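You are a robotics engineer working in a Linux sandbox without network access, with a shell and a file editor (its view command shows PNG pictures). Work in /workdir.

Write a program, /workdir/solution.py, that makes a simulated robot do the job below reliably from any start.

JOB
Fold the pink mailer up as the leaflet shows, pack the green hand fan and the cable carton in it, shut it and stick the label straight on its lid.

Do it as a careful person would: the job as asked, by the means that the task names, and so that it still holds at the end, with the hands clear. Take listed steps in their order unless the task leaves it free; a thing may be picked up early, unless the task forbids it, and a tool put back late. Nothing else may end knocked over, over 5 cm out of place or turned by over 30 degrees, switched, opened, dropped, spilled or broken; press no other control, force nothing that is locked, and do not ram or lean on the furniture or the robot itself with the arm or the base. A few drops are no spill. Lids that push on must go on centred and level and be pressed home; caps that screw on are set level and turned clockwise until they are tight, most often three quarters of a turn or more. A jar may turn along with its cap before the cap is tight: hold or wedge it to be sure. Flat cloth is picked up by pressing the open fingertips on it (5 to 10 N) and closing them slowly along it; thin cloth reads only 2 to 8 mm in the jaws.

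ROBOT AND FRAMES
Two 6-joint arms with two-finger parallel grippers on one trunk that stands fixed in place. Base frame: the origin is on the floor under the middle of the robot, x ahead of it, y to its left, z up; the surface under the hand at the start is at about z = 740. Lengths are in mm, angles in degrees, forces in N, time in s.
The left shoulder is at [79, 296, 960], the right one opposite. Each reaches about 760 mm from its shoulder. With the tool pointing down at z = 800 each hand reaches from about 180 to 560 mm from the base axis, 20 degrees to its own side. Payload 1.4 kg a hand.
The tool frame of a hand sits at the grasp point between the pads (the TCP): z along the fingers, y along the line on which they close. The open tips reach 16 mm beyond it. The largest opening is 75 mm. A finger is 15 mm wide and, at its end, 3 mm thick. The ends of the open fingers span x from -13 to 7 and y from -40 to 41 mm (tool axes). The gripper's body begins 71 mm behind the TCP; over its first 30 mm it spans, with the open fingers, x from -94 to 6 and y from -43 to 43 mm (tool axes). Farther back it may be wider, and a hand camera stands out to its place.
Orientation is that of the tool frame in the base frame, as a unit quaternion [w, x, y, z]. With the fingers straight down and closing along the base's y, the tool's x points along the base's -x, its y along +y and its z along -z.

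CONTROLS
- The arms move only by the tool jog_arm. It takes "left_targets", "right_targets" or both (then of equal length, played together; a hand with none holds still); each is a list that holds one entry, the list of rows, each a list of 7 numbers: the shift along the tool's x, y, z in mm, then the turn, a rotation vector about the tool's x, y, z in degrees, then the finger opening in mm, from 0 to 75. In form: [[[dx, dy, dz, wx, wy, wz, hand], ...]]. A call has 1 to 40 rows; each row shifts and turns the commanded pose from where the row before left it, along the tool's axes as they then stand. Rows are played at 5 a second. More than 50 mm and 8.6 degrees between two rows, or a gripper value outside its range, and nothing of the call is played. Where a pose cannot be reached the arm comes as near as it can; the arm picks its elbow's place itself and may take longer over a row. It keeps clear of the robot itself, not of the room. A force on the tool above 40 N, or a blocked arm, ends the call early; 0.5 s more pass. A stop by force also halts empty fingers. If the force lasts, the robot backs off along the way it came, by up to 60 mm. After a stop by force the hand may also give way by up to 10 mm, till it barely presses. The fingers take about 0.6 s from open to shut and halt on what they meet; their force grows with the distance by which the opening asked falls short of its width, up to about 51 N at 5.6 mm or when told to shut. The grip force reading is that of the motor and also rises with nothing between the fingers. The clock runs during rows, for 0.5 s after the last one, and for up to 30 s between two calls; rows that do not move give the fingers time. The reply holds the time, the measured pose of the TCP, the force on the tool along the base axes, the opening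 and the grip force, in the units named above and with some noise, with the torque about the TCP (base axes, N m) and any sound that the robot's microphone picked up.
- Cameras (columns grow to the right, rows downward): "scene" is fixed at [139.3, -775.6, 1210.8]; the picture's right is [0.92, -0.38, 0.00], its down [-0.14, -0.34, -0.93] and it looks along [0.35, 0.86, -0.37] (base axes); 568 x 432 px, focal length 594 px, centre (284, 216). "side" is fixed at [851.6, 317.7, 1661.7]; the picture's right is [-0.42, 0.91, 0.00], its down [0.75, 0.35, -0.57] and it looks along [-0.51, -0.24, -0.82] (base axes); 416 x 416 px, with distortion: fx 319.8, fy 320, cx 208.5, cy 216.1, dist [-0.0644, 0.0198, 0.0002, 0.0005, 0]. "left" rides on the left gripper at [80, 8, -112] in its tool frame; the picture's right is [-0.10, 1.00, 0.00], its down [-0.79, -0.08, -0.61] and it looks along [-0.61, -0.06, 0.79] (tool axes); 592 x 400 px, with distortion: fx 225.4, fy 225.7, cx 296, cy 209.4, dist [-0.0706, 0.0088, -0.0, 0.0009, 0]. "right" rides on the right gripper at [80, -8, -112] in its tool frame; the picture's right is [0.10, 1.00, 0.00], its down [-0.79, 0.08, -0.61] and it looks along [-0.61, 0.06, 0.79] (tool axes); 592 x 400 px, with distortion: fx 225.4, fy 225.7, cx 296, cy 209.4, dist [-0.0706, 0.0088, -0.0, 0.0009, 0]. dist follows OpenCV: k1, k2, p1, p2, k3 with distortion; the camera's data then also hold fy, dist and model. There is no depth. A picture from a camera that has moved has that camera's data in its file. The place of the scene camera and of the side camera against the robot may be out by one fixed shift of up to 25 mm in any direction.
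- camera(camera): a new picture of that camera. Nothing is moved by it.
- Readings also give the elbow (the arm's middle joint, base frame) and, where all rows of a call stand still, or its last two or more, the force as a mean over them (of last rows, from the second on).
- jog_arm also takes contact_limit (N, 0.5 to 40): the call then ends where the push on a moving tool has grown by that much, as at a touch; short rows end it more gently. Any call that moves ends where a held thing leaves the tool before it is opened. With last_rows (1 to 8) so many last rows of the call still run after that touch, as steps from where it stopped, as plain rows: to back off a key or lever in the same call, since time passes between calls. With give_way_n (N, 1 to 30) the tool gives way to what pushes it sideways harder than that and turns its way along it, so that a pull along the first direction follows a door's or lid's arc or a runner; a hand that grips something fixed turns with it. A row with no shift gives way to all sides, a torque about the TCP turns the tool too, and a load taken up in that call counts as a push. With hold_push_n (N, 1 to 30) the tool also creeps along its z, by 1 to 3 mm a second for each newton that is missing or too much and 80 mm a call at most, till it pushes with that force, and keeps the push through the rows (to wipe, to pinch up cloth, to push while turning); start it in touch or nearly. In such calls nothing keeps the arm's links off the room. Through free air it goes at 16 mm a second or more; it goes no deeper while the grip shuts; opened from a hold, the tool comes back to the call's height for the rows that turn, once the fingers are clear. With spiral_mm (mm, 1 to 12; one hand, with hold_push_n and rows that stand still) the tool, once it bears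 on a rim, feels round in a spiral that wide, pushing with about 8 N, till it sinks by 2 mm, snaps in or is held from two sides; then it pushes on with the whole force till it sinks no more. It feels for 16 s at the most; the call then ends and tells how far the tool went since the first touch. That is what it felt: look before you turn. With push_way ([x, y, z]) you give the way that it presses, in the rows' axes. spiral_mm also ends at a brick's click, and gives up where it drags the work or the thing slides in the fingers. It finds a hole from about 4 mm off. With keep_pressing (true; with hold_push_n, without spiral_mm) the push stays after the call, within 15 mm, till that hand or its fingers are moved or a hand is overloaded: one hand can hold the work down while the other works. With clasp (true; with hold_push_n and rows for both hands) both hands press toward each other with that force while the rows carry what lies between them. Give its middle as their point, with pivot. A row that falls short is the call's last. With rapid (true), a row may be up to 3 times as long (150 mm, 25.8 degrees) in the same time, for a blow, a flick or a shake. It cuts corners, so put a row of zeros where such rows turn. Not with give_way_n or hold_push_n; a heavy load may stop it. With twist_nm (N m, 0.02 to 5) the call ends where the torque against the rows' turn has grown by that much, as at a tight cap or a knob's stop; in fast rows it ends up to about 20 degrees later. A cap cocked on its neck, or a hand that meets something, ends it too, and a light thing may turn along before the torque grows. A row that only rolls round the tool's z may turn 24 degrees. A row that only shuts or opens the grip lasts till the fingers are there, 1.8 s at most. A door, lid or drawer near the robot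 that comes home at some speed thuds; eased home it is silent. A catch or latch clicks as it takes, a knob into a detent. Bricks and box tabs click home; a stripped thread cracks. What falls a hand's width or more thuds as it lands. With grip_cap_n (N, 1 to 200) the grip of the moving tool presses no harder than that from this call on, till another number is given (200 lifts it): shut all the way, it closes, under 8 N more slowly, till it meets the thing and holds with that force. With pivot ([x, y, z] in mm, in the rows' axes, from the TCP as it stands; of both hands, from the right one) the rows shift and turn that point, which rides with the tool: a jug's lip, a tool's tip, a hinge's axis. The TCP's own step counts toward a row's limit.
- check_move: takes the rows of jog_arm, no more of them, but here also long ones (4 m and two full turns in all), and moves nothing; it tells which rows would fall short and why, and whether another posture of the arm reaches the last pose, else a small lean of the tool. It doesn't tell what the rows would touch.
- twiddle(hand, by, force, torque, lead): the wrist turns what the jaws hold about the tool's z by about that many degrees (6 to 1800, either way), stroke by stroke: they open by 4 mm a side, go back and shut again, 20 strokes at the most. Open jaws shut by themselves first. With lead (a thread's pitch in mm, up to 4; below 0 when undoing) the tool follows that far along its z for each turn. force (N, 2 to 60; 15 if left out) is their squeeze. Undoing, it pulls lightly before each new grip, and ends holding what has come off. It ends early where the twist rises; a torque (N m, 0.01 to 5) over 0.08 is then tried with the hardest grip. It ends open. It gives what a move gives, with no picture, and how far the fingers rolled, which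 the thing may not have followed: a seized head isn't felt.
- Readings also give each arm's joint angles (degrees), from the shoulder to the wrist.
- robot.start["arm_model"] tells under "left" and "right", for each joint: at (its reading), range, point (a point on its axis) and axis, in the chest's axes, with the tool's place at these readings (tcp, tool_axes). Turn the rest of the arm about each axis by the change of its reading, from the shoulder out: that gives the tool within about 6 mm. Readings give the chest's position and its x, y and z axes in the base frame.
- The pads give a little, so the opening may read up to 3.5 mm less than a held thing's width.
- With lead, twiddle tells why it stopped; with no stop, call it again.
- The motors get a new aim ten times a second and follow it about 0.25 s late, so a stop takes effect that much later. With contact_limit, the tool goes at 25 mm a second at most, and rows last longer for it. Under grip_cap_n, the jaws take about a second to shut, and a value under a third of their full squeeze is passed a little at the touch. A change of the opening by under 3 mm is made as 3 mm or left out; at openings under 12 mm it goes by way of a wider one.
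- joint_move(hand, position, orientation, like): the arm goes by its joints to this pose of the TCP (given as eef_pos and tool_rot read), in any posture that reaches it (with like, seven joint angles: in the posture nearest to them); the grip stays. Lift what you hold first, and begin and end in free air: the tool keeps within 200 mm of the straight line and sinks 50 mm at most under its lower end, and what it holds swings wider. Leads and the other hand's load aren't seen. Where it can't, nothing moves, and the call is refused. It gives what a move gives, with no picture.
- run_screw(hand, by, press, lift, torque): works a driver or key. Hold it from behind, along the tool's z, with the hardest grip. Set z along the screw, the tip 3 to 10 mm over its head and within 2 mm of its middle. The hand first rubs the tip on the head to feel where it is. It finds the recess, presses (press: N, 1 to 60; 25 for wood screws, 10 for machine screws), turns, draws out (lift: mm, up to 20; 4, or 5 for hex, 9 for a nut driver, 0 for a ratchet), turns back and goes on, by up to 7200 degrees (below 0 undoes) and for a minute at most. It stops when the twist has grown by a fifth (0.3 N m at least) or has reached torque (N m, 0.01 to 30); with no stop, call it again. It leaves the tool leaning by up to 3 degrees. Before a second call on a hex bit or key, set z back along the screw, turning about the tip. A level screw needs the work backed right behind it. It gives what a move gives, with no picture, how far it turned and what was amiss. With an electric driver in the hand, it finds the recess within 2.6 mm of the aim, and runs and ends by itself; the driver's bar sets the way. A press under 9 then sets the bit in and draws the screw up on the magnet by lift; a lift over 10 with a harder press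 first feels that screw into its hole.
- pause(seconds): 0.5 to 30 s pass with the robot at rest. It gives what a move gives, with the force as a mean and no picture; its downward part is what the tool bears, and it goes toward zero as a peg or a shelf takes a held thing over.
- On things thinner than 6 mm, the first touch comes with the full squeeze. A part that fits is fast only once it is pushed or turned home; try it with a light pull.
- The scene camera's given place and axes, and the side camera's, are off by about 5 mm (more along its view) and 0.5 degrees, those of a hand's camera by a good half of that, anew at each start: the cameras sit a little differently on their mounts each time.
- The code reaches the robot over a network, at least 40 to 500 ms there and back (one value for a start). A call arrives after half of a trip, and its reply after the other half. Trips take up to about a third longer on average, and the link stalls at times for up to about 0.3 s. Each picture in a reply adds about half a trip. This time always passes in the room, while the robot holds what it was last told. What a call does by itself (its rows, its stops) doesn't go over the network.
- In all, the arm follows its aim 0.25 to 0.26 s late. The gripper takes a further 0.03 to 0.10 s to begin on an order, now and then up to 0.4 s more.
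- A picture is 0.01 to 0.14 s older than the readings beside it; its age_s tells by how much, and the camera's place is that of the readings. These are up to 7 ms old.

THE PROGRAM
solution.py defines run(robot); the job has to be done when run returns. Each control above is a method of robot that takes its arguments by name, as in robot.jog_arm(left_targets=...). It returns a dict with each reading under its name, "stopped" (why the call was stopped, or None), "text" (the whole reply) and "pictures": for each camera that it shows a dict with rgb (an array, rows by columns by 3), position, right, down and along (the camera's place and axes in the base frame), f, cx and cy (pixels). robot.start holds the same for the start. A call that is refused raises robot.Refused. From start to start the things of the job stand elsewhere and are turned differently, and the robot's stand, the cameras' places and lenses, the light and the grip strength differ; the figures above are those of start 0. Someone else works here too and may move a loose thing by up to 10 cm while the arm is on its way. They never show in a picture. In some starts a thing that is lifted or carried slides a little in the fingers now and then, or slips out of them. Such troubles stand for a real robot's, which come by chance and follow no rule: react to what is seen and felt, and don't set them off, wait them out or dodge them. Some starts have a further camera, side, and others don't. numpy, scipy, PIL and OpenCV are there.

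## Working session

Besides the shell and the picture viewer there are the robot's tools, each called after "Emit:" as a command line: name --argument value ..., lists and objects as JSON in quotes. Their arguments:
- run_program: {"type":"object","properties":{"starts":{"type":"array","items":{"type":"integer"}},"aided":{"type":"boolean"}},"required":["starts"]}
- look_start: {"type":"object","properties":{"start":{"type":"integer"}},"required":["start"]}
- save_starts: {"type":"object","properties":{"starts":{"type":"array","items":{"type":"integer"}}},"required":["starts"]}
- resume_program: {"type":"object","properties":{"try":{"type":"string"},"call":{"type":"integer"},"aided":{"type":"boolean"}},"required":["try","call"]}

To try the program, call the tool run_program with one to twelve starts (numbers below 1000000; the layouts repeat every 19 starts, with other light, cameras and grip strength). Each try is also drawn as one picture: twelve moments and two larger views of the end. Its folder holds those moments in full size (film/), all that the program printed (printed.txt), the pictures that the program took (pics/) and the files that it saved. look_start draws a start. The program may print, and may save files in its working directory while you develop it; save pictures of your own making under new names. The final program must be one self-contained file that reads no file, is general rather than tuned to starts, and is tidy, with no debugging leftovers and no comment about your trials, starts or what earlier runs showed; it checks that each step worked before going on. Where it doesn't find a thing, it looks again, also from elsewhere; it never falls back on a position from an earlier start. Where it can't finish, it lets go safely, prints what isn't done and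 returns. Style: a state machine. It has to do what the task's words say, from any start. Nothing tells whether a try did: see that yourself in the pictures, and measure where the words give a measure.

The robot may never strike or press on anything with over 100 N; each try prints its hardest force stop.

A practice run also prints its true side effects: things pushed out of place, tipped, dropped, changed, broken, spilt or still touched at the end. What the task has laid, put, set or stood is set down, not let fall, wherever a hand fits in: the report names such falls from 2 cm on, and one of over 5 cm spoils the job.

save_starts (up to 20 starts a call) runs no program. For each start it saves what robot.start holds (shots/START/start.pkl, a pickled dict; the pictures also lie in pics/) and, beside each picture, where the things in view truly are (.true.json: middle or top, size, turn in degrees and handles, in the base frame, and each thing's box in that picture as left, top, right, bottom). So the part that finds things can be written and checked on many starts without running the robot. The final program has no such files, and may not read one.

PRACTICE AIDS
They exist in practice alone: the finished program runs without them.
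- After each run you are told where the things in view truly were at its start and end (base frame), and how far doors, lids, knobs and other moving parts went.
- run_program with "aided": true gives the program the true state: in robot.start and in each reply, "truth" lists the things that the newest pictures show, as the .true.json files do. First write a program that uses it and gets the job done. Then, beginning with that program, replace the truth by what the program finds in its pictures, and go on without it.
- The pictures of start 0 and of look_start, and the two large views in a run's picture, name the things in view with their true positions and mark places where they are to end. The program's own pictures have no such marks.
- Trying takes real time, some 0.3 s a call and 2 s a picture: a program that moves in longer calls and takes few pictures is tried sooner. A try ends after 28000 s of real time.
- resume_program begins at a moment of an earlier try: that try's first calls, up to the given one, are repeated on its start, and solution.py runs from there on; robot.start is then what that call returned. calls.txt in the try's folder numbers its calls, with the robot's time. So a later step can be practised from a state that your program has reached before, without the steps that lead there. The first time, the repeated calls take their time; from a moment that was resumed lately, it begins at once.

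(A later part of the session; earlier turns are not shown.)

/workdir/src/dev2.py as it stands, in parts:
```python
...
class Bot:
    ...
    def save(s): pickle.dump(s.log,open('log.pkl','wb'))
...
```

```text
truly, at the start (base frame, mm): pink mailer middle [316.0, 0.0, 741.0], turned -79.0 degrees; green hand fan middle [346.0, 365.0, 761.0], turned -149.0 degrees; pink mailer inside top [320.0, 1.0, 743.0], turned -79.0 degrees; cable carton middle [561.0, 283.0, 749.0], turned -143.0 degrees; label middle [605.0, -279.0, 815.0], turned -115.0 degrees; pink mailer right outer wall middle [346.0, -148.0, 741.0], turned to -0.0 degrees (shut 90.0, open 0.0); pink mailer right front ear middle [247.0, -154.0, 741.0], turned to -0.0 degrees (shut 90.0, open 0.0); pink mailer right wall top middle [354.0, -188.0, 741.0], turned to 0.0 degrees (shut 90.0, open 0.0); pink mailer right back ear middle [439.0, -116.0, 741.0], turned to 0.0 degrees (shut 90.0, open 0.0); pink mailer right inner wall middle [362.0, -228.0, 741.0], turned to 0.0 degrees (shut 90.0, open 0.0); pink mailer front wall middle [219.0, -19.0, 741.0], turned to 0.0 degrees (shut 90.0, open 0.0); pink mailer left outer wall middle [287.0, 148.0, 741.0], turned to 0.0 degrees (shut 90.0, open 0.0); pink mailer left wall top middle [279.0, 188.0, 741.0], turned to 0.0 degrees (shut 90.0, open 0.0); pink mailer back wall middle [414.0, 19.0, 741.0], turned to -0.0 degrees (shut 90.0, open 0.0); pink mailer left inner wall middle [271.0, 228.0, 741.0], turned to 0.0 degrees (shut 90.0, open 0.0); pink mailer left back ear middle [385.0, 154.0, 741.0], turned to 0.0 degrees (shut 90.0, open 0.0)
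truly, at the end (base frame, mm): label middle [384.0, 66.0, 816.0], turned -92.0 degrees; pink mailer left wall top middle [384.0, 177.0, 817.0], turned to 90.2 degrees (shut 90.0, open 0.0); pink mailer right wall top middle [379.0, -44.0, 817.0], turned to 90.0 degrees (shut 90.0, open 0.0); pink mailer left outer wall middle [384.0, 180.0, 779.0], turned to 89.6 degrees (shut 90.0, open 0.0); pink mailer left inner wall middle [384.0, 173.0, 780.0], turned to 89.3 degrees (shut 90.0, open 0.0); pink mailer right outer wall middle [379.0, -47.0, 779.0], turned to 89.6 degrees (shut 90.0, open 0.0); pink mailer right inner wall middle [379.0, -40.0, 780.0], turned to 89.4 degrees (shut 90.0, open 0.0); pink mailer right lid wing middle [381.0, -34.0, 786.0], turned to 93.8 degrees (shut 90.0, open 0.0); pink mailer lid middle [382.0, 66.0, 814.0], turned to 91.2 degrees (shut 90.0, open 0.0); pink mailer tuck flap middle [323.0, 68.0, 778.0], turned to 88.4 degrees (shut 90.0, open 0.0); pink mailer front wall middle [320.0, 68.0, 779.0], turned to 89.3 degrees (shut 90.0, open 0.0); pink mailer back wall middle [443.0, 65.0, 779.0], turned to 91.0 degrees (shut 90.0, open 0.0); label feeder middle [634.0, -293.0, 777.0], turned -115.0 degrees
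truly, parts that move: pink mailer right outer wall turns from 90 (shut) to 0 (open) degrees: -0 at the start, -0.1 to 90.3 on the way, 89.6 at the end; pink mailer right front ear turns from 90 (shut) to 0 (open) degrees: -0 at the start, -26.3 to 153.1 on the way, 89.9 at the end; pink mailer right wall top turns from 90 (shut) to 0 (open) degrees: 0 at the start, 0 to 91.3 on the way, 90 at the end; pink mailer right back ear turns from 90 (shut) to 0 (open) degrees: 0 at the start, -39.5 to 156.2 on the way, 89.9 at the end; pink mailer right inner wall turns from 90 (shut) to 0 (open) degrees: 0 at the start, 0 to 110.4 on the way, 89.4 at the end; pink mailer front wall turns from 90 (shut) to 0 (open) degrees: 0 at the start, 0 to 147.5 on the way, 89.3 at the end; pink mailer left outer wall turns from 90 (shut) to 0 (open) degrees: 0 at the start, -0.1 to 90.3 on the way, 89.6 at the end; pink mailer left wall top turns from 90 (shut) to 0 (open) degrees: 0 at the start, 0 to 99.6 on the way, 90.2 at the end
The mailer is folded, packed, shut and labelled.

start 199: the program ran to its end; ended at 998 s after 658 calls; force stops 1, the hardest at 40 N; side effects: none; picture: runs/114_start199/film.png
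truly, at the start (base frame, mm): pink mailer middle [251.0, -68.0, 741.0], turned -90.0 degrees; green hand fan middle [313.0, 449.0, 761.0], turned -39.0 degrees; pink mailer inside top [255.0, -68.0, 743.0], turned -90.0 degrees; cable carton middle [358.0, 255.0, 749.0], turned -149.0 degrees; label middle [498.0, -370.0, 815.0], turned -63.0 degrees; pink mailer left inner wall middle [253.0, 164.0, 741.0], turned to 0.0 degrees (shut 90.0, open 0.0); pink mailer left wall top middle [253.0, 124.0, 741.0], turned to 0.0 degrees (shut 90.0, open 0.0); pink mailer left back ear middle [350.0, 69.0, 741.0], turned to 0.0 degrees (shut 90.0, open 0.0); pink mailer left outer wall middle [252.0, 83.0, 741.0], turned to 0.0 degrees (shut 90.0, open 0.0); pink mailer left lid wing middle [449.0, 61.0, 741.0], turned to 0.0 degrees (shut 90.0, open 0.0); pink mailer back wall middle [351.0, -68.0, 741.0], turned to -0.0 degrees (shut 90.0, open 0.0); pink mailer front wall middle [153.0, -67.0, 741.0], turned to 0.0 degrees (shut 90.0, open 0.0); pink mailer right outer wall middle [250.0, -219.0, 741.0], turned to -0.0 degrees (shut 90.0, open 0.0); pink mailer left front ear middle [155.0, 71.0, 741.0], turned to -0.0 degrees (shut 90.0, open 0.0); pink mailer right back ear middle [348.0, -206.0, 741.0], turned to 0.0 degrees (shut 90.0, open 0.0); pink mailer right front ear middle [153.0, -205.0, 741.0], turned to -0.0 degrees (shut 90.0, open 0.0)
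truly, at the end (base frame, mm): label middle [397.0, 80.0, 817.0], turned -71.0 degrees; pink mailer left wall top middle [360.0, 185.0, 816.0], turned to 91.1 degrees (shut 90.0, open 0.0); pink mailer right wall top middle [433.0, -23.0, 817.0], turned to 89.1 degrees (shut 90.0, open 0.0); pink mailer left outer wall middle [359.0, 189.0, 779.0], turned to 89.6 degrees (shut 90.0, open 0.0); pink mailer left inner wall middle [362.0, 182.0, 779.0], turned to 88.4 degrees (shut 90.0, open 0.0); pink mailer right outer wall middle [434.0, -26.0, 779.0], turned to 89.6 degrees (shut 90.0, open 0.0); pink mailer right lid wing middle [431.0, -13.0, 787.0], turned to 93.3 degrees (shut 90.0, open 0.0); pink mailer right inner wall middle [432.0, -19.0, 780.0], turned to 90.3 degrees (shut 90.0, open 0.0); pink mailer lid middle [397.0, 81.0, 815.0], turned to 90.3 degrees (shut 90.0, open 0.0); pink mailer back wall middle [454.0, 102.0, 779.0], turned to 91.0 degrees (shut 90.0, open 0.0); pink mailer tuck flap middle [341.0, 62.0, 780.0], turned to 89.4 degrees (shut 90.0, open 0.0); pink mailer front wall middle [338.0, 61.0, 779.0], turned to 89.3 degrees (shut 90.0, open 0.0); label feeder middle [527.0, -355.0, 777.0], turned -62.0 degrees; mailer leaflet middle [742.0, 63.0, 873.0], turned -84.0 degrees
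truly, parts that move: pink mailer left inner wall turns from 90 (shut) to 0 (open) degrees: 0 at the start, 0 to 108.8 on the way, 88.4 at the end; pink mailer left wall top turns from 90 (shut) to 0 (open) degrees: 0 at the start, 0 to 99.3 on the way, 91.1 at the end; pink mailer left back ear turns from 90 (shut) to 0 (open) degrees: 0 at the start, -38.8 to 156.2 on the way, 89.5 at the end; pink mailer left outer wall turns from 90 (shut) to 0 (open) degrees: 0 at the start, -0.1 to 90.3 on the way, 89.6 at the end; pink mailer left lid wing turns from 90 (shut) to 0 (open) degrees: 0 at the start, -3 to 172 on the way, 92.8 at the end; pink mailer back wall turns from 90 (shut) to 0 (open) degrees: -0 at the start, -1.2 to 151.1 on the way, 91 at the end; pink mailer front wall turns from 90 (shut) to 0 (open) degrees: 0 at the start, 0 to 145 on the way, 89.3 at the end; pink mailer right outer wall turns from 90 (shut) to 0 (open) degrees: -0 at the start, -0.1 to 90.3 on the way, 89.6 at the end
lift_wing: the move was stopped: stopped in row 6 (right hand): the force on the tool passed its limit at 40 N (the readings are from after the stop); the commanded pose is now the measured one
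peel_label: the move cannot be made: right hand would fall short: row 2 (row 2: joint 6 at its end (1 is at the shoulder); short by 7.0 mm and 3.0 degrees; another posture of the arm reaches the last pose)
The mailer is folded, packed, shut and labelled.

start 204: the program ran to its end; ended at 880 s after 621 calls; force stops 0; side effects: none; picture: runs/114_start204/film.png
truly, at the start (base frame, mm): pink mailer middle [351.0, 18.0, 741.0], turned -56.0 degrees; green hand fan middle [257.0, 363.0, 761.0], turned 169.0 degrees; pink mailer inside top [355.0, 20.0, 743.0], turned -56.0 degrees; cable carton middle [427.0, 356.0, 749.0], turned 126.0 degrees; label middle [546.0, -324.0, 815.0], turned -67.0 degrees; pink mailer left outer wall middle [268.0, 144.0, 742.0], turned to 0.0 degrees (shut 90.0, open 0.0); pink mailer left wall top middle [245.0, 178.0, 742.0], turned to -0.0 degrees (shut 90.0, open 0.0); pink mailer left back ear middle [357.0, 187.0, 741.0], turned to 0.0 degrees (shut 90.0, open 0.0); pink mailer front wall middle [269.0, -36.0, 742.0], turned to -0.0 degrees (shut 90.0, open 0.0); pink mailer left inner wall middle [223.0, 212.0, 741.0], turned to 0.0 degrees (shut 90.0, open 0.0); pink mailer left front ear middle [194.0, 79.0, 742.0], turned to -0.0 degrees (shut 90.0, open 0.0); pink mailer right front ear middle [346.0, -151.0, 742.0], turned to -0.0 degrees (shut 90.0, open 0.0); pink mailer left lid wing middle [443.0, 235.0, 741.0], turned to 0.0 degrees (shut 90.0, open 0.0); pink mailer back wall middle [434.0, 73.0, 741.0], turned to 0.0 degrees (shut 90.0, open 0.0); pink mailer right outer wall middle [435.0, -108.0, 741.0], turned to 0.0 degrees (shut 90.0, open 0.0); pink mailer right wall top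 middle [458.0, -142.0, 741.0], turned to 0.0 degrees (shut 90.0, open 0.0)
truly, at the end (base frame, mm): label middle [384.0, 38.0, 816.0], turned -92.0 degrees; pink mailer left wall top middle [388.0, 147.0, 816.0], turned to 90.7 degrees (shut 90.0, open 0.0); pink mailer right wall top middle [378.0, -73.0, 817.0], turned to 89.7 degrees (shut 90.0, open 0.0); pink mailer left outer wall middle [388.0, 150.0, 779.0], turned to 89.6 degrees (shut 90.0, open 0.0); pink mailer right outer wall middle [378.0, -76.0, 779.0], turned to 89.6 degrees (shut 90.0, open 0.0); pink mailer left inner wall middle [388.0, 143.0, 779.0], turned to 88.7 degrees (shut 90.0, open 0.0); pink mailer right lid wing middle [380.0, -64.0, 786.0], turned to 92.1 degrees (shut 90.0, open 0.0); pink mailer right inner wall middle [379.0, -69.0, 780.0], turned to 89.7 degrees (shut 90.0, open 0.0); pink mailer lid middle [383.0, 37.0, 814.0], turned to 91.2 degrees (shut 90.0, open 0.0); pink mailer tuck flap middle [324.0, 40.0, 778.0], turned to 88.5 degrees (shut 90.0, open 0.0); pink mailer front wall middle [321.0, 40.0, 779.0], turned to 89.3 degrees (shut 90.0, open 0.0); pink mailer back wall middle [444.0, 34.0, 779.0], turned to 91.0 degrees (shut 90.0, open 0.0); label feeder middle [576.0, -311.0, 777.0], turned -67.0 degrees; mailer leaflet middle [804.0, -82.0, 873.0], turned -85.0 degrees
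truly, parts that move: pink mailer left outer wall turns from 90 (shut) to 0 (open) degrees: 0 at the start, -0.1 to 90.3 on the way, 89.6 at the end; pink mailer left wall top turns from 90 (shut) to 0 (open) degrees: -0 at the start, -0 to 99.2 on the way, 90.7 at the end; pink mailer left back ear turns from 90 (shut) to 0 (open) degrees: 0 at the start, -36.2 to 153.6 on the way, 89.5 at the end; pink mailer front wall turns from 90 (shut) to 0 (open) degrees: -0 at the start, -0 to 146.1 on the way, 89.3 at the end; pink mailer left inner wall turns from 90 (shut) to 0 (open) degrees: 0 at the start, 0 to 107.2 on the way, 88.7 at the end; pink mailer left front ear turns from 90 (shut) to 0 (open) degrees: -0 at the start, -22.2 to 153.3 on the way, 89.5 at the end; pink mailer right front ear turns from 90 (shut) to 0 (open) degrees: -0 at the start, -22.2 to 151.8 on the way, 90 at the end; pink mailer left lid wing turns from 90 (shut) to 0 (open) degrees: 0 at the start, -2.9 to 172 on the way, 92.9 at the end
The mailer is folded, packed, shut and labelled.

start 205: the program ran to its end; ended at 928 s after 638 calls; force stops 0; side effects: none; picture: runs/114_start205/film.png
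truly, at the start (base frame, mm): pink mailer middle [427.0, -104.0, 741.0], turned -97.0 degrees; green hand fan middle [533.0, 200.0, 761.0], turned -5.0 degrees; pink mailer inside top [431.0, -105.0, 743.0], turned -97.0 degrees; cable carton middle [346.0, 206.0, 749.0], turned -7.0 degrees; label middle [650.0, -397.0, 815.0], turned -119.0 degrees; pink mailer right front ear middle [314.0, -229.0, 741.0], turned to -0.0 degrees (shut 90.0, open 0.0); pink mailer right outer wall middle [409.0, -254.0, 741.0], turned to -0.0 degrees (shut 90.0, open 0.0); pink mailer right wall top middle [404.0, -295.0, 741.0], turned to 0.0 degrees (shut 90.0, open 0.0); pink mailer front wall middle [329.0, -92.0, 741.0], turned to 0.0 degrees (shut 90.0, open 0.0); pink mailer right inner wall middle [399.0, -335.0, 741.0], turned to 0.0 degrees (shut 90.0, open 0.0); pink mailer right back ear middle [508.0, -253.0, 741.0], turned to 0.0 degrees (shut 90.0, open 0.0); pink mailer back wall middle [526.0, -116.0, 741.0], turned to -0.0 degrees (shut 90.0, open 0.0); pink mailer left front ear middle [347.0, 44.0, 741.0], turned to -0.0 degrees (shut 90.0, open 0.0); pink mailer right lid wing middle [606.0, -257.0, 741.0], turned to 0.0 degrees (shut 90.0, open 0.0); pink mailer left outer wall middle [445.0, 46.0, 741.0], turned to -0.0 degrees (shut 90.0, open 0.0); pink mailer lid middle [622.0, -128.0, 741.0], turned to -0.0 degrees (shut 90.0, open 0.0)
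truly, at the end (base frame, mm): label middle [382.0, 8.0, 817.0], turned -90.0 degrees; pink mailer left wall top middle [382.0, 118.0, 817.0], turned to 90.2 degrees (shut 90.0, open 0.0); pink mailer right wall top middle [381.0, -103.0, 817.0], turned to 90.1 degrees (shut 90.0, open 0.0); pink mailer left outer wall middle [382.0, 121.0, 779.0], turned to 89.6 degrees (shut 90.0, open 0.0); pink mailer left lid wing middle [383.0, 109.0, 787.0], turned to 91.6 degrees (shut 90.0, open 0.0); pink mailer left inner wall middle [382.0, 114.0, 780.0], turned to 89.2 degrees (shut 90.0, open 0.0); pink mailer right outer wall middle [381.0, -106.0, 779.0], turned to 89.6 degrees (shut 90.0, open 0.0); pink mailer right lid wing middle [382.0, -93.0, 787.0], turned to 92.5 degrees (shut 90.0, open 0.0); pink mailer right inner wall middle [381.0, -99.0, 780.0], turned to 89.4 degrees (shut 90.0, open 0.0); pink mailer lid middle [382.0, 7.0, 815.0], turned to 90.5 degrees (shut 90.0, open 0.0); pink mailer tuck flap middle [322.0, 8.0, 779.0], turned to 89.2 degrees (shut 90.0, open 0.0); pink mailer back wall middle [442.0, 7.0, 779.0], turned to 91.0 degrees (shut 90.0, open 0.0); pink mailer front wall middle [319.0, 8.0, 779.0], turned to 89.3 degrees (shut 90.0, open 0.0); label feeder middle [678.0, -413.0, 777.0], turned -120.0 degrees
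truly, parts that move: pink mailer right front ear turns from 90 (shut) to 0 (open) degrees: -0 at the start, -26.6 to 152.5 on the way, 90 at the end; pink mailer right outer wall turns from 90 (shut) to 0 (open) degrees: -0 at the start, -0.1 to 90.3 on the way, 89.6 at the end; pink mailer right wall top turns from 90 (shut) to 0 (open) degrees: 0 at the start, 0 to 91.5 on the way, 90.1 at the end; pink mailer front wall turns from 90 (shut) to 0 (open) degrees: 0 at the start, 0 to 147.7 on the way, 89.3 at the end; pink mailer right inner wall turns from 90 (shut) to 0 (open) degrees: 0 at the start, 0 to 111.3 on the way, 89.4 at the end; pink mailer right back ear turns from 90 (shut) to 0 (open) degrees: 0 at the start, -39.6 to 154.5 on the way, 90 at the end; pink mailer back wall turns from 90 (shut) to 0 (open) degrees: -0 at the start, -1.1 to 151.4 on the way, 91 at the end; pink mailer left front ear turns from 90 (shut) to 0 (open) degrees: -0 at the start, -26.6 to 155.6 on the way, 89.5 at the end
The mailer is folded, packed, shut and labelled.

start 206: the program ran to its end; ended at 908 s after 607 calls; force stops 0; side effects: none; picture: runs/114_start206/film.png
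truly, at the start (base frame, mm): pink mailer middle [319.0, -138.0, 741.0], turned -101.0 degrees; green hand fan middle [451.0, 196.0, 761.0], turned -20.0 degrees; pink mailer inside top [323.0, -139.0, 743.0], turned -101.0 degrees; cable carton middle [315.0, 374.0, 749.0], turned -121.0 degrees; label middle [441.0, -435.0, 815.0], turned -107.0 degrees; pink mailer back wall middle [416.0, -157.0, 741.0], turned to -0.0 degrees (shut 90.0, open 0.0); pink mailer right back ear middle [389.0, -292.0, 741.0], turned to 0.0 degrees (shut 90.0, open 0.0); pink mailer right outer wall middle [291.0, -286.0, 741.0], turned to -0.0 degrees (shut 90.0, open 0.0); pink mailer front wall middle [222.0, -120.0, 741.0], turned to 0.0 degrees (shut 90.0, open 0.0); pink mailer right wall top middle [283.0, -327.0, 741.0], turned to 0.0 degrees (shut 90.0, open 0.0); pink mailer lid middle [512.0, -175.0, 741.0], turned to -0.0 degrees (shut 90.0, open 0.0); pink mailer right front ear middle [197.0, -255.0, 741.0], turned to -0.0 degrees (shut 90.0, open 0.0); pink mailer right lid wing middle [487.0, -303.0, 741.0], turned to 0.0 degrees (shut 90.0, open 0.0); pink mailer left back ear middle [440.0, -21.0, 741.0], turned to 0.0 degrees (shut 90.0, open 0.0); pink mailer left outer wall middle [347.0, 10.0, 741.0], turned to -0.0 degrees (shut 90.0, open 0.0); pink mailer right inner wall middle [275.0, -366.0, 741.0], turned to 0.0 degrees (shut 90.0, open 0.0)
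truly, at the end (base frame, mm): label middle [374.0, 35.0, 817.0], turned -91.0 degrees; pink mailer left wall top middle [375.0, 146.0, 817.0], turned to 90.3 degrees (shut 90.0, open 0.0); pink mailer right wall top middle [371.0, -75.0, 816.0], turned to 91.7 degrees (shut 90.0, open 0.0); pink mailer left outer wall middle [375.0, 149.0, 779.0], turned to 89.6 degrees (shut 90.0, open 0.0); pink mailer left lid wing middle [376.0, 136.0, 787.0], turned to 92.4 degrees (shut 90.0, open 0.0); pink mailer left inner wall middle [375.0, 142.0, 780.0], turned to 89.2 degrees (shut 90.0, open 0.0); pink mailer right outer wall middle [371.0, -78.0, 779.0], turned to 89.6 degrees (shut 90.0, open 0.0); pink mailer right lid wing middle [372.0, -65.0, 787.0], turned to 92.7 degrees (shut 90.0, open 0.0); pink mailer right inner wall middle [371.0, -71.0, 779.0], turned to 87.7 degrees (shut 90.0, open 0.0); pink mailer lid middle [373.0, 36.0, 815.0], turned to 90.3 degrees (shut 90.0, open 0.0); pink mailer back wall middle [434.0, 34.0, 779.0], turned to 91.0 degrees (shut 90.0, open 0.0); pink mailer tuck flap middle [314.0, 37.0, 780.0], turned to 89.4 degrees (shut 90.0, open 0.0); pink mailer front wall middle [311.0, 37.0, 779.0], turned to 89.3 degrees (shut 90.0, open 0.0); label feeder middle [473.0, -444.0, 777.0], turned -107.0 degrees; mailer leaflet middle [788.0, -113.0, 873.0], turned -79.0 degrees
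truly, parts that move: pink mailer back wall turns from 90 (shut) to 0 (open) degrees: -0 at the start, -1.2 to 151.7 on the way, 91 at the end; pink mailer right back ear turns from 90 (shut) to 0 (open) degrees: 0 at the start, -40.9 to 155.5 on the way, 90 at the end; pink mailer right outer wall turns from 90 (shut) to 0 (open) degrees: -0 at the start, -0.1 to 90.3 on the way, 89.6 at the end; pink mailer front wall turns from 90 (shut) to 0 (open) degrees: 0 at the start, 0 to 147.5 on the way, 89.3 at the end; pink mailer right wall top turns from 90 (shut) to 0 (open) degrees: 0 at the start, 0 to 92.9 on the way, 91.7 at the end; pink mailer lid turns from 90 (shut) to 0 (open) degrees: -0 at the start, -5.7 to 90.5 on the way, 90.3 at the end; pink mailer right front ear turns from 90 (shut) to 0 (open) degrees: -0 at the start, -25.9 to 150.8 on the way, 90 at the end; pink mailer right lid wing turns from 90 (shut) to 0 (open) degrees: 0 at the start, 0 to 172 on the way, 92.7 at the end
The mailer is folded, packed, shut and labelled.

start 207: the program ran to its end; ended at 906 s after 643 calls; force stops 0; side effects: none; picture: runs/114_start207/film.png
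truly, at the start (base frame, mm): pink mailer middle [369.0, 75.0, 741.0], turned -88.0 degrees; green hand fan middle [432.0, 439.0, 761.0], turned -150.0 degrees; pink mailer inside top [373.0, 76.0, 743.0], turned -88.0 degrees; cable carton middle [605.0, 401.0, 749.0], turned -83.0 degrees; label middle [514.0, -243.0, 815.0], turned -90.0 degrees; pink mailer right front ear middle [277.0, -66.0, 741.0], turned to -0.0 degrees (shut 90.0, open 0.0); pink mailer left inner wall middle [359.0, 307.0, 741.0], turned to 0.0 degrees (shut 90.0, open 0.0); pink mailer left wall top middle [361.0, 267.0, 741.0], turned to 0.0 degrees (shut 90.0, open 0.0); pink mailer left outer wall middle [363.0, 226.0, 741.0], turned to 0.0 degrees (shut 90.0, open 0.0); pink mailer left front ear middle [265.0, 209.0, 741.0], turned to -0.0 degrees (shut 90.0, open 0.0); pink mailer right outer wall middle [375.0, -75.0, 741.0], turned to -0.0 degrees (shut 90.0, open 0.0); pink mailer front wall middle [270.0, 71.0, 741.0], turned to 0.0 degrees (shut 90.0, open 0.0); pink mailer right wall top middle [377.0, -116.0, 741.0], turned to 0.0 degrees (shut 90.0, open 0.0); pink mailer right inner wall middle [378.0, -156.0, 741.0], turned to 0.0 degrees (shut 90.0, open 0.0); pink mailer left back ear middle [461.0, 217.0, 741.0], turned to 0.0 degrees (shut 90.0, open 0.0); pink mailer right back ear middle [472.0, -58.0, 741.0], turned to 0.0 degrees (shut 90.0, open 0.0)
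truly, at the end (base frame, mm): label middle [372.0, 130.0, 816.0], turned -91.0 degrees; pink mailer left wall top middle [374.0, 239.0, 817.0], turned to 90.0 degrees (shut 90.0, open 0.0); pink mailer right wall top middle [370.0, 19.0, 816.0], turned to 91.5 degrees (shut 90.0, open 0.0); pink mailer left outer wall middle [374.0, 243.0, 779.0], turned to 89.6 degrees (shut 90.0, open 0.0); pink mailer right outer wall middle [370.0, 16.0, 779.0], turned to 89.6 degrees (shut 90.0, open 0.0); pink mailer left inner wall middle [374.0, 236.0, 780.0], turned to 89.4 degrees (shut 90.0, open 0.0); pink mailer right lid wing middle [372.0, 28.0, 786.0], turned to 91.8 degrees (shut 90.0, open 0.0); pink mailer right inner wall middle [370.0, 23.0, 779.0], turned to 87.9 degrees (shut 90.0, open 0.0); pink mailer lid middle [373.0, 129.0, 814.0], turned to 91.2 degrees (shut 90.0, open 0.0); pink mailer back wall middle [433.0, 128.0, 779.0], turned to 91.0 degrees (shut 90.0, open 0.0); pink mailer tuck flap middle [313.0, 130.0, 778.0], turned to 88.5 degrees (shut 90.0, open 0.0); pink mailer front wall middle [310.0, 130.0, 779.0], turned to 89.3 degrees (shut 90.0, open 0.0); label feeder middle [547.0, -243.0, 777.0], turned -91.0 degrees
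truly, parts that move: pink mailer right front ear turns from 90 (shut) to 0 (open) degrees: -0 at the start, -22 to 154.9 on the way, 89.5 at the end; pink mailer left inner wall turns from 90 (shut) to 0 (open) degrees: 0 at the start, 0 to 109.3 on the way, 89.4 at the end; pink mailer left wall top turns from 90 (shut) to 0 (open) degrees: 0 at the start, 0 to 98.7 on the way, 90 at the end; pink mailer left outer wall turns from 90 (shut) to 0 (open) degrees: 0 at the start, -0.1 to 90.3 on the way, 89.6 at the end; pink mailer left front ear turns from 90 (shut) to 0 (open) degrees: -0 at the start, -22 to 157.7 on the way, 89.5 at the end; pink mailer right outer wall turns from 90 (shut) to 0 (open) degrees: -0 at the start, -0.1 to 90.3 on the way, 89.6 at the end; pink mailer front wall turns from 90 (shut) to 0 (open) degrees: 0 at the start, 0 to 146 on the way, 89.3 at the end; pink mailer right wall top turns from 90 (shut) to 0 (open) degrees: 0 at the start, 0 to 92.6 on the way, 91.5 at the end
The mailer is folded, packed, shut and labelled.

start 212: the program ran to its end; ended at 915 s after 648 calls; force stops 0; side effects: none; picture: runs/114_start212/film.png
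truly, at the start (base frame, mm): pink mailer middle [410.0, 41.0, 742.0], turned -82.0 degrees; green hand fan middle [330.0, 285.0, 764.0], turned -86.0 degrees; pink mailer inside top [414.0, 41.0, 743.0], turned -82.0 degrees; cable carton middle [520.0, 351.0, 749.0], turned -24.0 degrees; label middle [478.0, -373.0, 815.0], turned -54.0 degrees; pink mailer right front ear middle [333.0, -110.0, 741.0], turned to 0.0 degrees (shut 90.0, open 0.0); pink mailer front wall middle [312.0, 26.0, 741.0], turned to 0.0 degrees (shut 90.0, open 0.0); pink mailer right outer wall middle [432.0, -108.0, 742.0], turned to -0.0 degrees (shut 90.0, open 0.0); pink mailer right wall top middle [438.0, -149.0, 742.0], turned to 0.0 degrees (shut 90.0, open 0.0); pink mailer right inner wall middle [444.0, -189.0, 742.0], turned to 0.0 degrees (shut 90.0, open 0.0); pink mailer left front ear middle [293.0, 163.0, 741.0], turned to -0.0 degrees (shut 90.0, open 0.0); pink mailer left inner wall middle [376.0, 270.0, 741.0], turned to -0.0 degrees (shut 90.0, open 0.0); pink mailer right back ear middle [527.0, -81.0, 742.0], turned to -0.0 degrees (shut 90.0, open 0.0); pink mailer left wall top middle [382.0, 231.0, 741.0], turned to -0.0 degrees (shut 90.0, open 0.0); pink mailer back wall middle [508.0, 55.0, 742.0], turned to -0.0 degrees (shut 90.0, open 0.0); pink mailer left outer wall middle [388.0, 190.0, 741.0], turned to -0.0 degrees (shut 90.0, open 0.0)
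truly, at the end (base frame, mm): label middle [375.0, 88.0, 816.0], turned -72.0 degrees; pink mailer left wall top middle [340.0, 196.0, 817.0], turned to 90.3 degrees (shut 90.0, open 0.0); pink mailer right wall top middle [408.0, -14.0, 817.0], turned to 89.3 degrees (shut 90.0, open 0.0); pink mailer left outer wall middle [339.0, 199.0, 779.0], turned to 89.6 degrees (shut 90.0, open 0.0); pink mailer right outer wall middle [409.0, -17.0, 779.0], turned to 89.6 degrees (shut 90.0, open 0.0); pink mailer left inner wall middle [341.0, 192.0, 780.0], turned to 89.2 degrees (shut 90.0, open 0.0); pink mailer right lid wing middle [407.0, -5.0, 786.0], turned to 91.5 degrees (shut 90.0, open 0.0); pink mailer right inner wall middle [407.0, -10.0, 780.0], turned to 90.2 degrees (shut 90.0, open 0.0); pink mailer lid middle [374.0, 91.0, 814.0], turned to 91.2 degrees (shut 90.0, open 0.0); pink mailer back wall middle [432.0, 110.0, 779.0], turned to 91.0 degrees (shut 90.0, open 0.0); pink mailer tuck flap middle [318.0, 73.0, 778.0], turned to 88.5 degrees (shut 90.0, open 0.0); pink mailer front wall middle [315.0, 72.0, 779.0], turned to 89.3 degrees (shut 90.0, open 0.0); label feeder middle [505.0, -354.0, 777.0], turned -54.0 degrees; mailer leaflet middle [871.0, 15.0, 873.0], turned -88.0 degrees
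truly, parts that move: pink mailer right front ear turns from 90 (shut) to 0 (open) degrees: 0 at the start, -20.2 to 154.2 on the way, 89.6 at the end; pink mailer front wall turns from 90 (shut) to 0 (open) degrees: 0 at the start, 0 to 145.4 on the way, 89.3 at the end; pink mailer right outer wall turns from 90 (shut) to 0 (open) degrees: -0 at the start, -0.1 to 90.3 on the way, 89.6 at the end; pink mailer right wall top turns from 90 (shut) to 0 (open) degrees: 0 at the start, 0 to 91.1 on the way, 89.3 at the end; pink mailer right inner wall turns from 90 (shut) to 0 (open) degrees: 0 at the start, 0 to 110.9 on the way, 90.2 at the end; pink mailer left front ear turns from 90 (shut) to 0 (open) degrees: -0 at the start, -20.2 to 155.1 on the way, 89.5 at the end; pink mailer left inner wall turns from 90 (shut) to 0 (open) degrees: -0 at the start, -0.3 to 109.7 on the way, 89.2 at the end; pink mailer right back ear turns from 90 (shut) to 0 (open) degrees: -0 at the start, -32.3 to 160.1 on the way, 90 at the end
clear_table: the move was stopped: stopped in row 4 (left hand): the held thing left the tool; the commanded pose is now the measured one
The mailer is folded, packed, shut and labelled.
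```

```bash
cd /workdir; cat p/g_goods.py; sed -n '/def graspable/,/def edge_height/p;/def in_box/,/def choose_pinch/p' p/j_job.py; ls runs/114_start180/pics | grep png | tr '\n' ' '
```

```text
# ---------------------------------------------------------------- the goods

def prism(outline, low, high):
    return np.array([(x, y, z) for x, y in outline for z in (low, high)], float)


def oblong(x0, x1, half):
    return np.array([(x0, -half), (x1, -half), (x1, half), (x0, half)], float)


class Goods(NamedTuple):
    """A thing to pack, in a frame on the table under its middle with x along it."""
    parts: list
    looks: list
    spot: tuple
    width: float
    packed: np.ndarray
    lean: float
    turns: tuple
    doubt: float

    def blocks(self, T):
        return [block(T, *part) for part in self.parts]

    def balls(self):
        balls = []
        for low, high in self.parts:
            r = (high[2] - low[2]) / 2
            axes = [np.linspace(a + .8 * r, b - .8 * r, int((b - a) / r / 1.5) + 1) for a, b in zip(low[:2], high[:2])]
            balls += [(x, y, low[2] + r, r) for x in axes[0] for y in axes[1]]
        return np.array(balls)

    def grasp(self, camera, tilt, sideways=0):
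        """Fingers on both long sides, with the camera toward one end and the tail leaning toward it."""
        return way(np.add(self.spot, (0, 0, abs(sideways) / 2)), rot('x', sideways) @ lean(camera, tilt, camera), self.width + 26)

    def mask(self, pic, camera, T):
        return silhouette(pic, [apply(inv(camera) @ T, hull) for hull in self.looks], convex=True)


FAN_HEAD = rot('z', np.arange(0, 360, 20))[:, :2, 0] * 45 + [48.5, 0]
GOODS = {'fan': Goods([((2, -46, 0), (95, 46, 42)), ((-95, -18, 0), (2, 18, 30))],
                      [prism(FAN_HEAD, 10, 32), prism(oblong(-74, 10, 17), 4, 28)],
                      (-30, 0, 10), 36, pose(rot('y', -10) @ rot('z', -90), (2, -8, 10)), 0, (0,), 0),
         'carton': Goods([((-37.5, -20, 0), (37.5, 20, 18))], [prism(oblong(-37.5, 37.5, 20), 0, 18)],
                         (0, 0, 4), 40, pose(p=(-1, 50, 31)), 30, (0, 180), 10)}
IN_REACH = {hand: (norm(GRID - shoulder(hand)[:2]) < 790) & (GRID[..., 0] > 130) for hand in HANDS}


def find_goods(tracker, views, name):
    """Pose of a thing that lies on the table, or None."""
    goods, where = GOODS[name], IN_REACH['left']
    height = goods.looks[0][:, 2].max() - 3
    if name == 'carton':
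        stripe = tracker.from_above(views, lambda v: v.teal, height) > .1
        where = where & (cv2.dilate(np.uint8(stripe), np.ones((21, 21))) > 0)
    votes = tracker.from_above(views, lambda v: v.evidence(name), height)
    place, share = match_shape(np.where(where, votes, np.minimum(votes, 0)), [hull[::2, :2] for hull in goods.looks],
                               np.arange(0, 360 / len(goods.turns), 12), 30)
    print('match', name, place, round(share, 2))  # dev
    return fit_goods(tracker, views, name, on_table(*place))[0] if share > 1. else None


def fit_goods(tracker, views, name, guess):
    """Pose near a guess where the thing's outline covers the most of its colour, and the share of that colour in it."""
    goods, score = GOODS[name], tracker.scorer(views, name, guess)

    def placed(x):
        return guess @ pose(rot('z', x[2]), (*x[:2], 0))

    x, _ = climb(lambda x: score(lambda pic, camera: goods.mask(pic, camera, placed(x))), (0, 0, 0), (8, 8, 8), 5)
    camera = tracker.camera(views[-1])
    return placed(x), cv2.mean(views[-1].evidence(name), goods.mask(views[-1].pic, camera, placed(x)))[0]
    def graspable(self, name, grasp, T, blocks=()):
        w = grasp.moved(T)
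        return self.ease('left', [w, w.moved(shift(z=60))], [*self.surroundings(name), *blocks]) > 4

    def packing_pose(self, name, T):
        """The thing's frame, turned if it has two like ends, in which it can be taken as it has to be for packing."""
        goods = GOODS[name]
        frames = [T @ pose(rot('z', turn)) for turn in goods.turns]
        box = [Block(b.pose, b.half + 8) for b in mailer_blocks(self.stations['far'], OPEN_BOX)]
        return next((T for T in frames if self.graspable(name, goods.grasp(180, goods.lean), T, box)), None)

    def clear_table(self):
        """Move the goods out of the way of the folding, to where they can be taken for packing."""
        area = self.work_area()
        self.things.update({name: self.locate(name) for name in GOODS if name not in self.things})
        for name in sorted(GOODS, key=lambda name: norm(self.things[name][:3, 3] - shoulder('left'))):
            T = self.things[name]
            if self.room(name, [T], area)[0] < 10 or self.packing_pose(name, T) is None:
                self.park(name, area)
        return 'lift_wing'

    def park(self, name, area):
        goods = GOODS[name]
        options = [goods.grasp(camera, tilt, sideways) for sideways in (0, 8, -8, 15, -15) for tilt in (0, 20, 35) for camera in (180, 0)]
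        for _ in range(3):
            T = self.things[name]
            grasps = [grasp for grasp in options if self.graspable(name, grasp, T)]
            if grasps:
                break
            self.pull(name)
        others = self.footprint([apply(T, hull) for other, T in self.things.items() if other != name for hull in GOODS[other].looks])
        places = [on_table(x, y, yaw) for x in range(230, 620, 20) for y in range(100, 640, 20) for yaw in range(0, 360, 30)]
        room = self.room(name, places, area | ~self.table | (cv2.dilate(others, np.ones((7, 7))) > 0))
        merit = np.minimum(room, 36) - [.03 * distance(T, place) for place in places]
        for i in np.argsort(-merit):
            if room[i] > 0 and self.packing_pose(name, places[i]) is not None:
                for grasp in grasps:
                    if self.graspable(name, grasp, places[i]):
                        print('park', name, places[i][:2, 3], round(yaw_of(places[i])), room[i])  # dev
                        self.pick(name, grasp)
                        self.set_down(places[i])
                        self.sight(name)
                        return
        raise Trouble(f'there is no place to park the {name}')

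    # ------------------------------------------------------------ handling the goods

    def sight(self, name):
        """Measure a thing against the left hand; raises Trouble if it is no longer where it was."""
        before, view = self.things[name], self.view('left')
        self.things[name], share = fit_goods(self.tracker, [view], name, before)
        print('sight', name, round(share, 2), (inv(before) @ self.things[name])[:2, 3])  # dev
        if share < .35 or distance(before, self.things[name]) > 22:
            self.things[name] = self.locate(name)
            raise Trouble(f'the {name} has moved')

    def pull(self, name):
        """Draw a thing nearer with the shut fingers hooked over its far side."""
        goods = GOODS[name]

        def hook(beyond, z, tilt):
            spot = apply(self.things[name], (goods.spot[0] / 2, 0, 0))
            azimuth = azimuth_of(spot - shoulder('left'))
            across = abs(sind(azimuth - yaw_of(self.things[name])))
            out = rot('z', azimuth) @ [goods.width / 2 / max(across, .5) + beyond, 0, z]
            return way(spot + out, lean(azimuth + 180, tilt, azimuth + 90))

        low = goods.looks[-1][:, 2].max() - 11
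        tilt = next((t for t in range(25, 62, 3) if joint_margin(ik('left', hook(22, low - 4, t).pose)) > 3), 60)
        self.arms.travel('left', hook(16, low + 45, tilt), self.obstacles())
        self.sight(name)
        end = hook(-135, 6, max(tilt - 25, 10))
        self.arms.follow({'left': [hook(19, low + 15, tilt), hook(19, low, tilt), hook(-25, 7, tilt), end, hook(-105, 70, tilt - 15)]}, 8)
        self.things[name] = self.locate(name)

    def pick(self, name, grasp):
        goods, arms = GOODS[name], self.arms
        arms.travel('left', grasp.moved(shift(z=60) @ self.things[name]), self.obstacles())
        self.sight(name)
        w = grasp.moved(self.things[name])
        arms.follow({'left': [w.moved(shift(z=35)), w] + [w.gripping(0)] * 7}, 10, grip_cap_n=35)
        if abs(arms.width('left') - goods.width + 1) > 5:
            raise Trouble(f'the fingers have missed the {name}')
        self.carried = name, grasp, self.things.pop(name)
        balls = goods.balls()
        arms.load['left'] = np.c_[apply(inv(grasp.pose), balls[:, :3]), balls[:, 3]]
        arms.follow({'left': [w.gripping(0).moved(shift(z=45))]})

    def carry(self, T, height):
        self.arms.travel('left', self.carried[1].gripping(0).moved(shift(z=height) @ T), self.obstacles(), 30)

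    def put(self, T, height):
        """Set the thing down from above its place, allowing for how far it has slid in the fingers."""
        (name, grasp, _), arms = self.carried, self.arms
        held = arms.where('left') @ inv(grasp.pose)
        seen, _ = fit_goods(self.tracker, [self.view('left')], name, held)
        slid = (inv(held) @ seen)[0, 3]
        print('held', name, round(_, 2), (inv(held) @ seen)[:2, 3], round(yaw_of(inv(held) @ seen)))  # dev
        w = grasp.gripping(0).moved(T @ shift(x=-slid * (GOODS[name].doubt < abs(slid) < 30)))
        arms.follow({'left': [w.moved(shift(z=z)) for z in (height, 15, 0, 0)]}, 10)
        self.carried, arms.load['left'] = None, NO_LOAD
        free = w.gripping(GOODS[name].width + 9)
        arms.follow({'left': [free] * 4 + [free.moved(shift(z=height + 15))]}, 10, grip_cap_n=200)

    def set_down(self, T):
        name = self.carried[0]
        self.carry(T, 45)
        self.put(T, 45)
        self.things[name] = T

    # ------------------------------------------------------------ front wall and back wall

    def edge_height(self, hand, edge):
    def in_box(self, name):
        """Whether the thing shows through the box's opening."""
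        self.goto('left', OVER_BOX)
        view = self.view('left')
        self.look('left', [view])
        camera, goods = self.tracker.camera(view), GOODS[name]
        opening = silhouette(view.pic, [apply(inv(camera) @ self.box, dense(oblong(-56, 56, 102), 70))])
        shown = view.contents(name, opening > 0).sum() / goods.mask(view.pic, camera, self.box @ goods.packed).sum()
        print('in box', name, round(shown, 2))  # dev
        return shown > .42

    def pack(self):
        self.step_aside('right', 'left')
        for name, goods in GOODS.items():
            if name not in self.things:
                if self.in_box(name):
                    continue
                self.things[name] = self.locate(name)
            if self.packing_pose(name, self.things[name]) is None:
                self.park(name, self.footprint([apply(self.box, shape * 1.1) for shape in PANEL_SHAPES[:4]]) > 0)
            self.things[name] = self.packing_pose(name, self.things[name])
            self.pick(name, goods.grasp(180, goods.lean))
            self.carry(self.box @ goods.packed, 95)
            self.look('left')
            self.put(self.box @ goods.packed, 95)
            if not self.in_box(name):
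                raise Trouble(f'the {name} is not in the box')
        return 'fold_wings'

    def fold_wings(self):
        for hand in ('right', 'left'):
            wing = f'{hand} wing'
            if self.angle(wing) < 84:
                self.step_aside(OTHER[hand], hand)
                self.hold(OTHER[hand], HOLD_CORNER)
                start = behind_wing(self.angle(wing) - 14)
                self.approach(hand, start.moved(shift(3, 28, 5)))
                self.expected = {wing: 93, 'lid': -3}
                self.do(hand, [start] + [behind_wing(a, np.interp(a, [5, 60, 120, 176], [1.5, 4, 4, 2])) for a in np.linspace(5, 176, 14)]
                        + [behind_wing(176, 2)] * 3)
                if self.lag(hand) > 22:
                    self.expected[wing] = 45
                self.do(hand, [*map(behind_wing, (160, 140, 120, 105, 90, 75, 62)), behind_wing(62).backed(40)])
                self.let_go(OTHER[hand])
                self.check(hand)
                self.require(wing, 84)
        self.step_aside('left')
        return 'bend_tuck'

    def bend_tuck(self):
        if self.angle('tuck') < 30:
            self.hold('right', HOLD_RIM)
            self.approach('left', tuck_pinch(0, 40).moved(shift(y=100)))
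            self.do('left', [tuck_pinch(0, 40)] + [tuck_pinch(0)] * 7, grip_cap_n=20)
            if self.arms.width('left') < 1:
                raise Trouble('the fingers have missed the tuck')
            wide = tuck_pinch(40, 36)
            self.expected = {'tuck': 40, 'lid': 0}
            self.do('left', [*map(tuck_pinch, np.linspace(0, 80, 7))])
            self.do('left', [tuck_pinch(60), tuck_pinch(40), wide, wide, wide.backed(50)], grip_cap_n=200)
            self.check('left')
            self.require('tuck', 30)
        return 'shut_lid'

    def shut_lid(self):
        """Bend the tuck under, carry the lid down till the tuck is behind the front wall, and press it home."""
        self.hold('right', HOLD_RIM)
        self.goto('left', TUCK_OVER[0].moved(shift(x=6, z=10)))
        self.expected = {'lid': 90, 'tuck': 89}
        self.do('left', TUCK_OVER + toward(TUCK_OVER[-1], LID_DOWN[0], 8), 8)
        lead = self.steer('left', LID_DOWN + LID_DOWN[-1:])
        self.do('left', toward(LID_DOWN[-1].moved(shift(*lead)), LID_HOME[0], 7), 8)
        self.do('left', LID_HOME[1:], 8)
        self.do('left', [on_lid(90, 24, 0), on_lid(90, 24, 0).moved(shift(x=-5, z=60))], 8)
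        self.check('left')
        self.require('lid', 76)
        self.tracker.lock({'back': 90, 'lid': 90, 'tuck': 89, 'left wing': 92, 'right wing': 92})
        return 'peel_label'

    # ------------------------------------------------------------ the label

    def choose_pinch(self):
000_left.png 000_right.png 000_scene.png 000_side.png 001_scene.png 002_side.png 005_left.png 008_right.png 012_left.png 015_right.png 019_left.png 023_right.png 026_left.png 030_right.png 033_left.png 037_right.png 038_scene.png 039_side.png 043_left.png 044_scene.png 045_side.png 046_right.png 047_left.png 062_scene.png 063_side.png 064_right.png 065_left.png 068_left.png 069_scene.png 070_side.png 071_right.png 072_left.png 087_scene.png 088_side.png 089_right.png 090_left.png 093_left.png 101_left.png 107_left.png 108_scene.png 109_side.png 110_right.png 111_left.png 126_scene.png 127_side.png 128_right.png 129_left.png 132_left.png 133_scene.png 134_side.png 135_right.png 136_left.png 151_scene.png 152_side.png 153_right.png 154_left.png 157_left.png 165_left.png 171_left.png 175_left.png 176_scene.png 177_side.png 178_right.png 179_left.png 182_right.png 192_scene.png 193_side.png 194_right.png 195_left.png 198_right.png 204_left.png 216_scene.png 217_side.png 218_left.png 221_left.png 233_scene.png 234_side.png 235_left.png 238_left.png 250_scene.png 251_side.png 252_left.png 257_right.png 263_left.png 264_scene.png 265_side.png 266_left.png 280_scene.png 281_side.png 282_right.png 283_left.png 286_right.png 291_left.png 292_scene.png 293_side.png 294_left.png 308_right.png 313_scene.png 314_side.png 315_left.png 318_left.png 319_scene.png 320_side.png 321_left.png 332_scene.png 333_side.png 334_left.png 339_left.png 342_right.png 352_scene.png 353_side.png 354_right.png 355_left.png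 358_right.png 363_left.png 372_scene.png 373_side.png 374_left.png 381_left.png 386_right.png 392_scene.png 393_side.png 394_right.png 397_right.png 402_scene.png 403_side.png 404_right.png 407_right.png 410_scene.png 411_side.png 412_right.png 415_right.png 420_scene.png 421_side.png 422_right.png 425_right.png 436_scene.png 437_side.png 438_right.png 441_right.png 465_right.png 473_left.png 476_scene.png 477_side.png 478_left.png 481_left.png 486_scene.png 487_side.png 488_left.png 491_left.png 496_scene.png 497_side.png 498_left.png 501_left.png 512_scene.png 513_side.png 514_left.png 517_left.png 543_left.png 550_left.png 551_scene.png 552_side.png 553_right.png 554_left.png 555_left.png 562_left.png 565_left.png 572_left.png 573_left.png 581_left.png 588_left.png 593_right.png 594_scene.png 595_side.png 596_right.png 603_scene.png 604_side.png 605_left.png 606_right.png 613_right.png 618_left.png 626_scene.png 627_side.png 628_right.png 629_left.png 634_right.png 639_left.png 646_scene.png 647_side.png 648_left.png 677_scene.png 678_side.png 679_left.png 686_right.png 689_right.png 706_left.png 715_scene.png 716_side.png 717_right.png 718_left.png 727_left.png 735_scene.png 736_side.png 737_right.png 738_left.png 747_left.png 755_scene.png 756_side.png 757_right.png 758_left.png 767_left.png 775_scene.png 776_side.png 777_right.png 778_left.png 787_left.png 810_left.png 820_left.png 831_left.png 847_scene.png 848_side.png 849_right.png 850_left.png 855_left.png 866_left.png 
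```

```bash
cd /workdir; cat > t/sheet.py <<'E'
import sys
from PIL import Image, ImageDraw
run,names=sys.argv[1].replace(':','_start'),sys.argv[2].split(','); cols=int(sys.argv[3]) if len(sys.argv)>3 else 3; sc=float(sys.argv[4]) if len(sys.argv)>4 else 1
names=[n if '_' in n else n.zfill(3)+'_left' for n in names]
w,h=int(592*sc),int(400*sc)
S=Image.new('RGB',(w*cols,h*((len(names)+cols-1)//cols)))
for i,n in enumerate(names):
    im=Image.open(f'/workdir/runs/{run}/pics/{n}.png').convert('RGB').resize((w,h)); ImageDraw.Draw(im).text((5,5),n,fill=(255,0,0)); S.paste(im,(w*(i%cols),h*(i//cols)))
S.save('/workdir/tmp/a.png')
E
python3 t/sheet.py 114:180 43,68,93,107,132,157,543,550,555,562,565,588 4 .8
```

```text
(no output)
```

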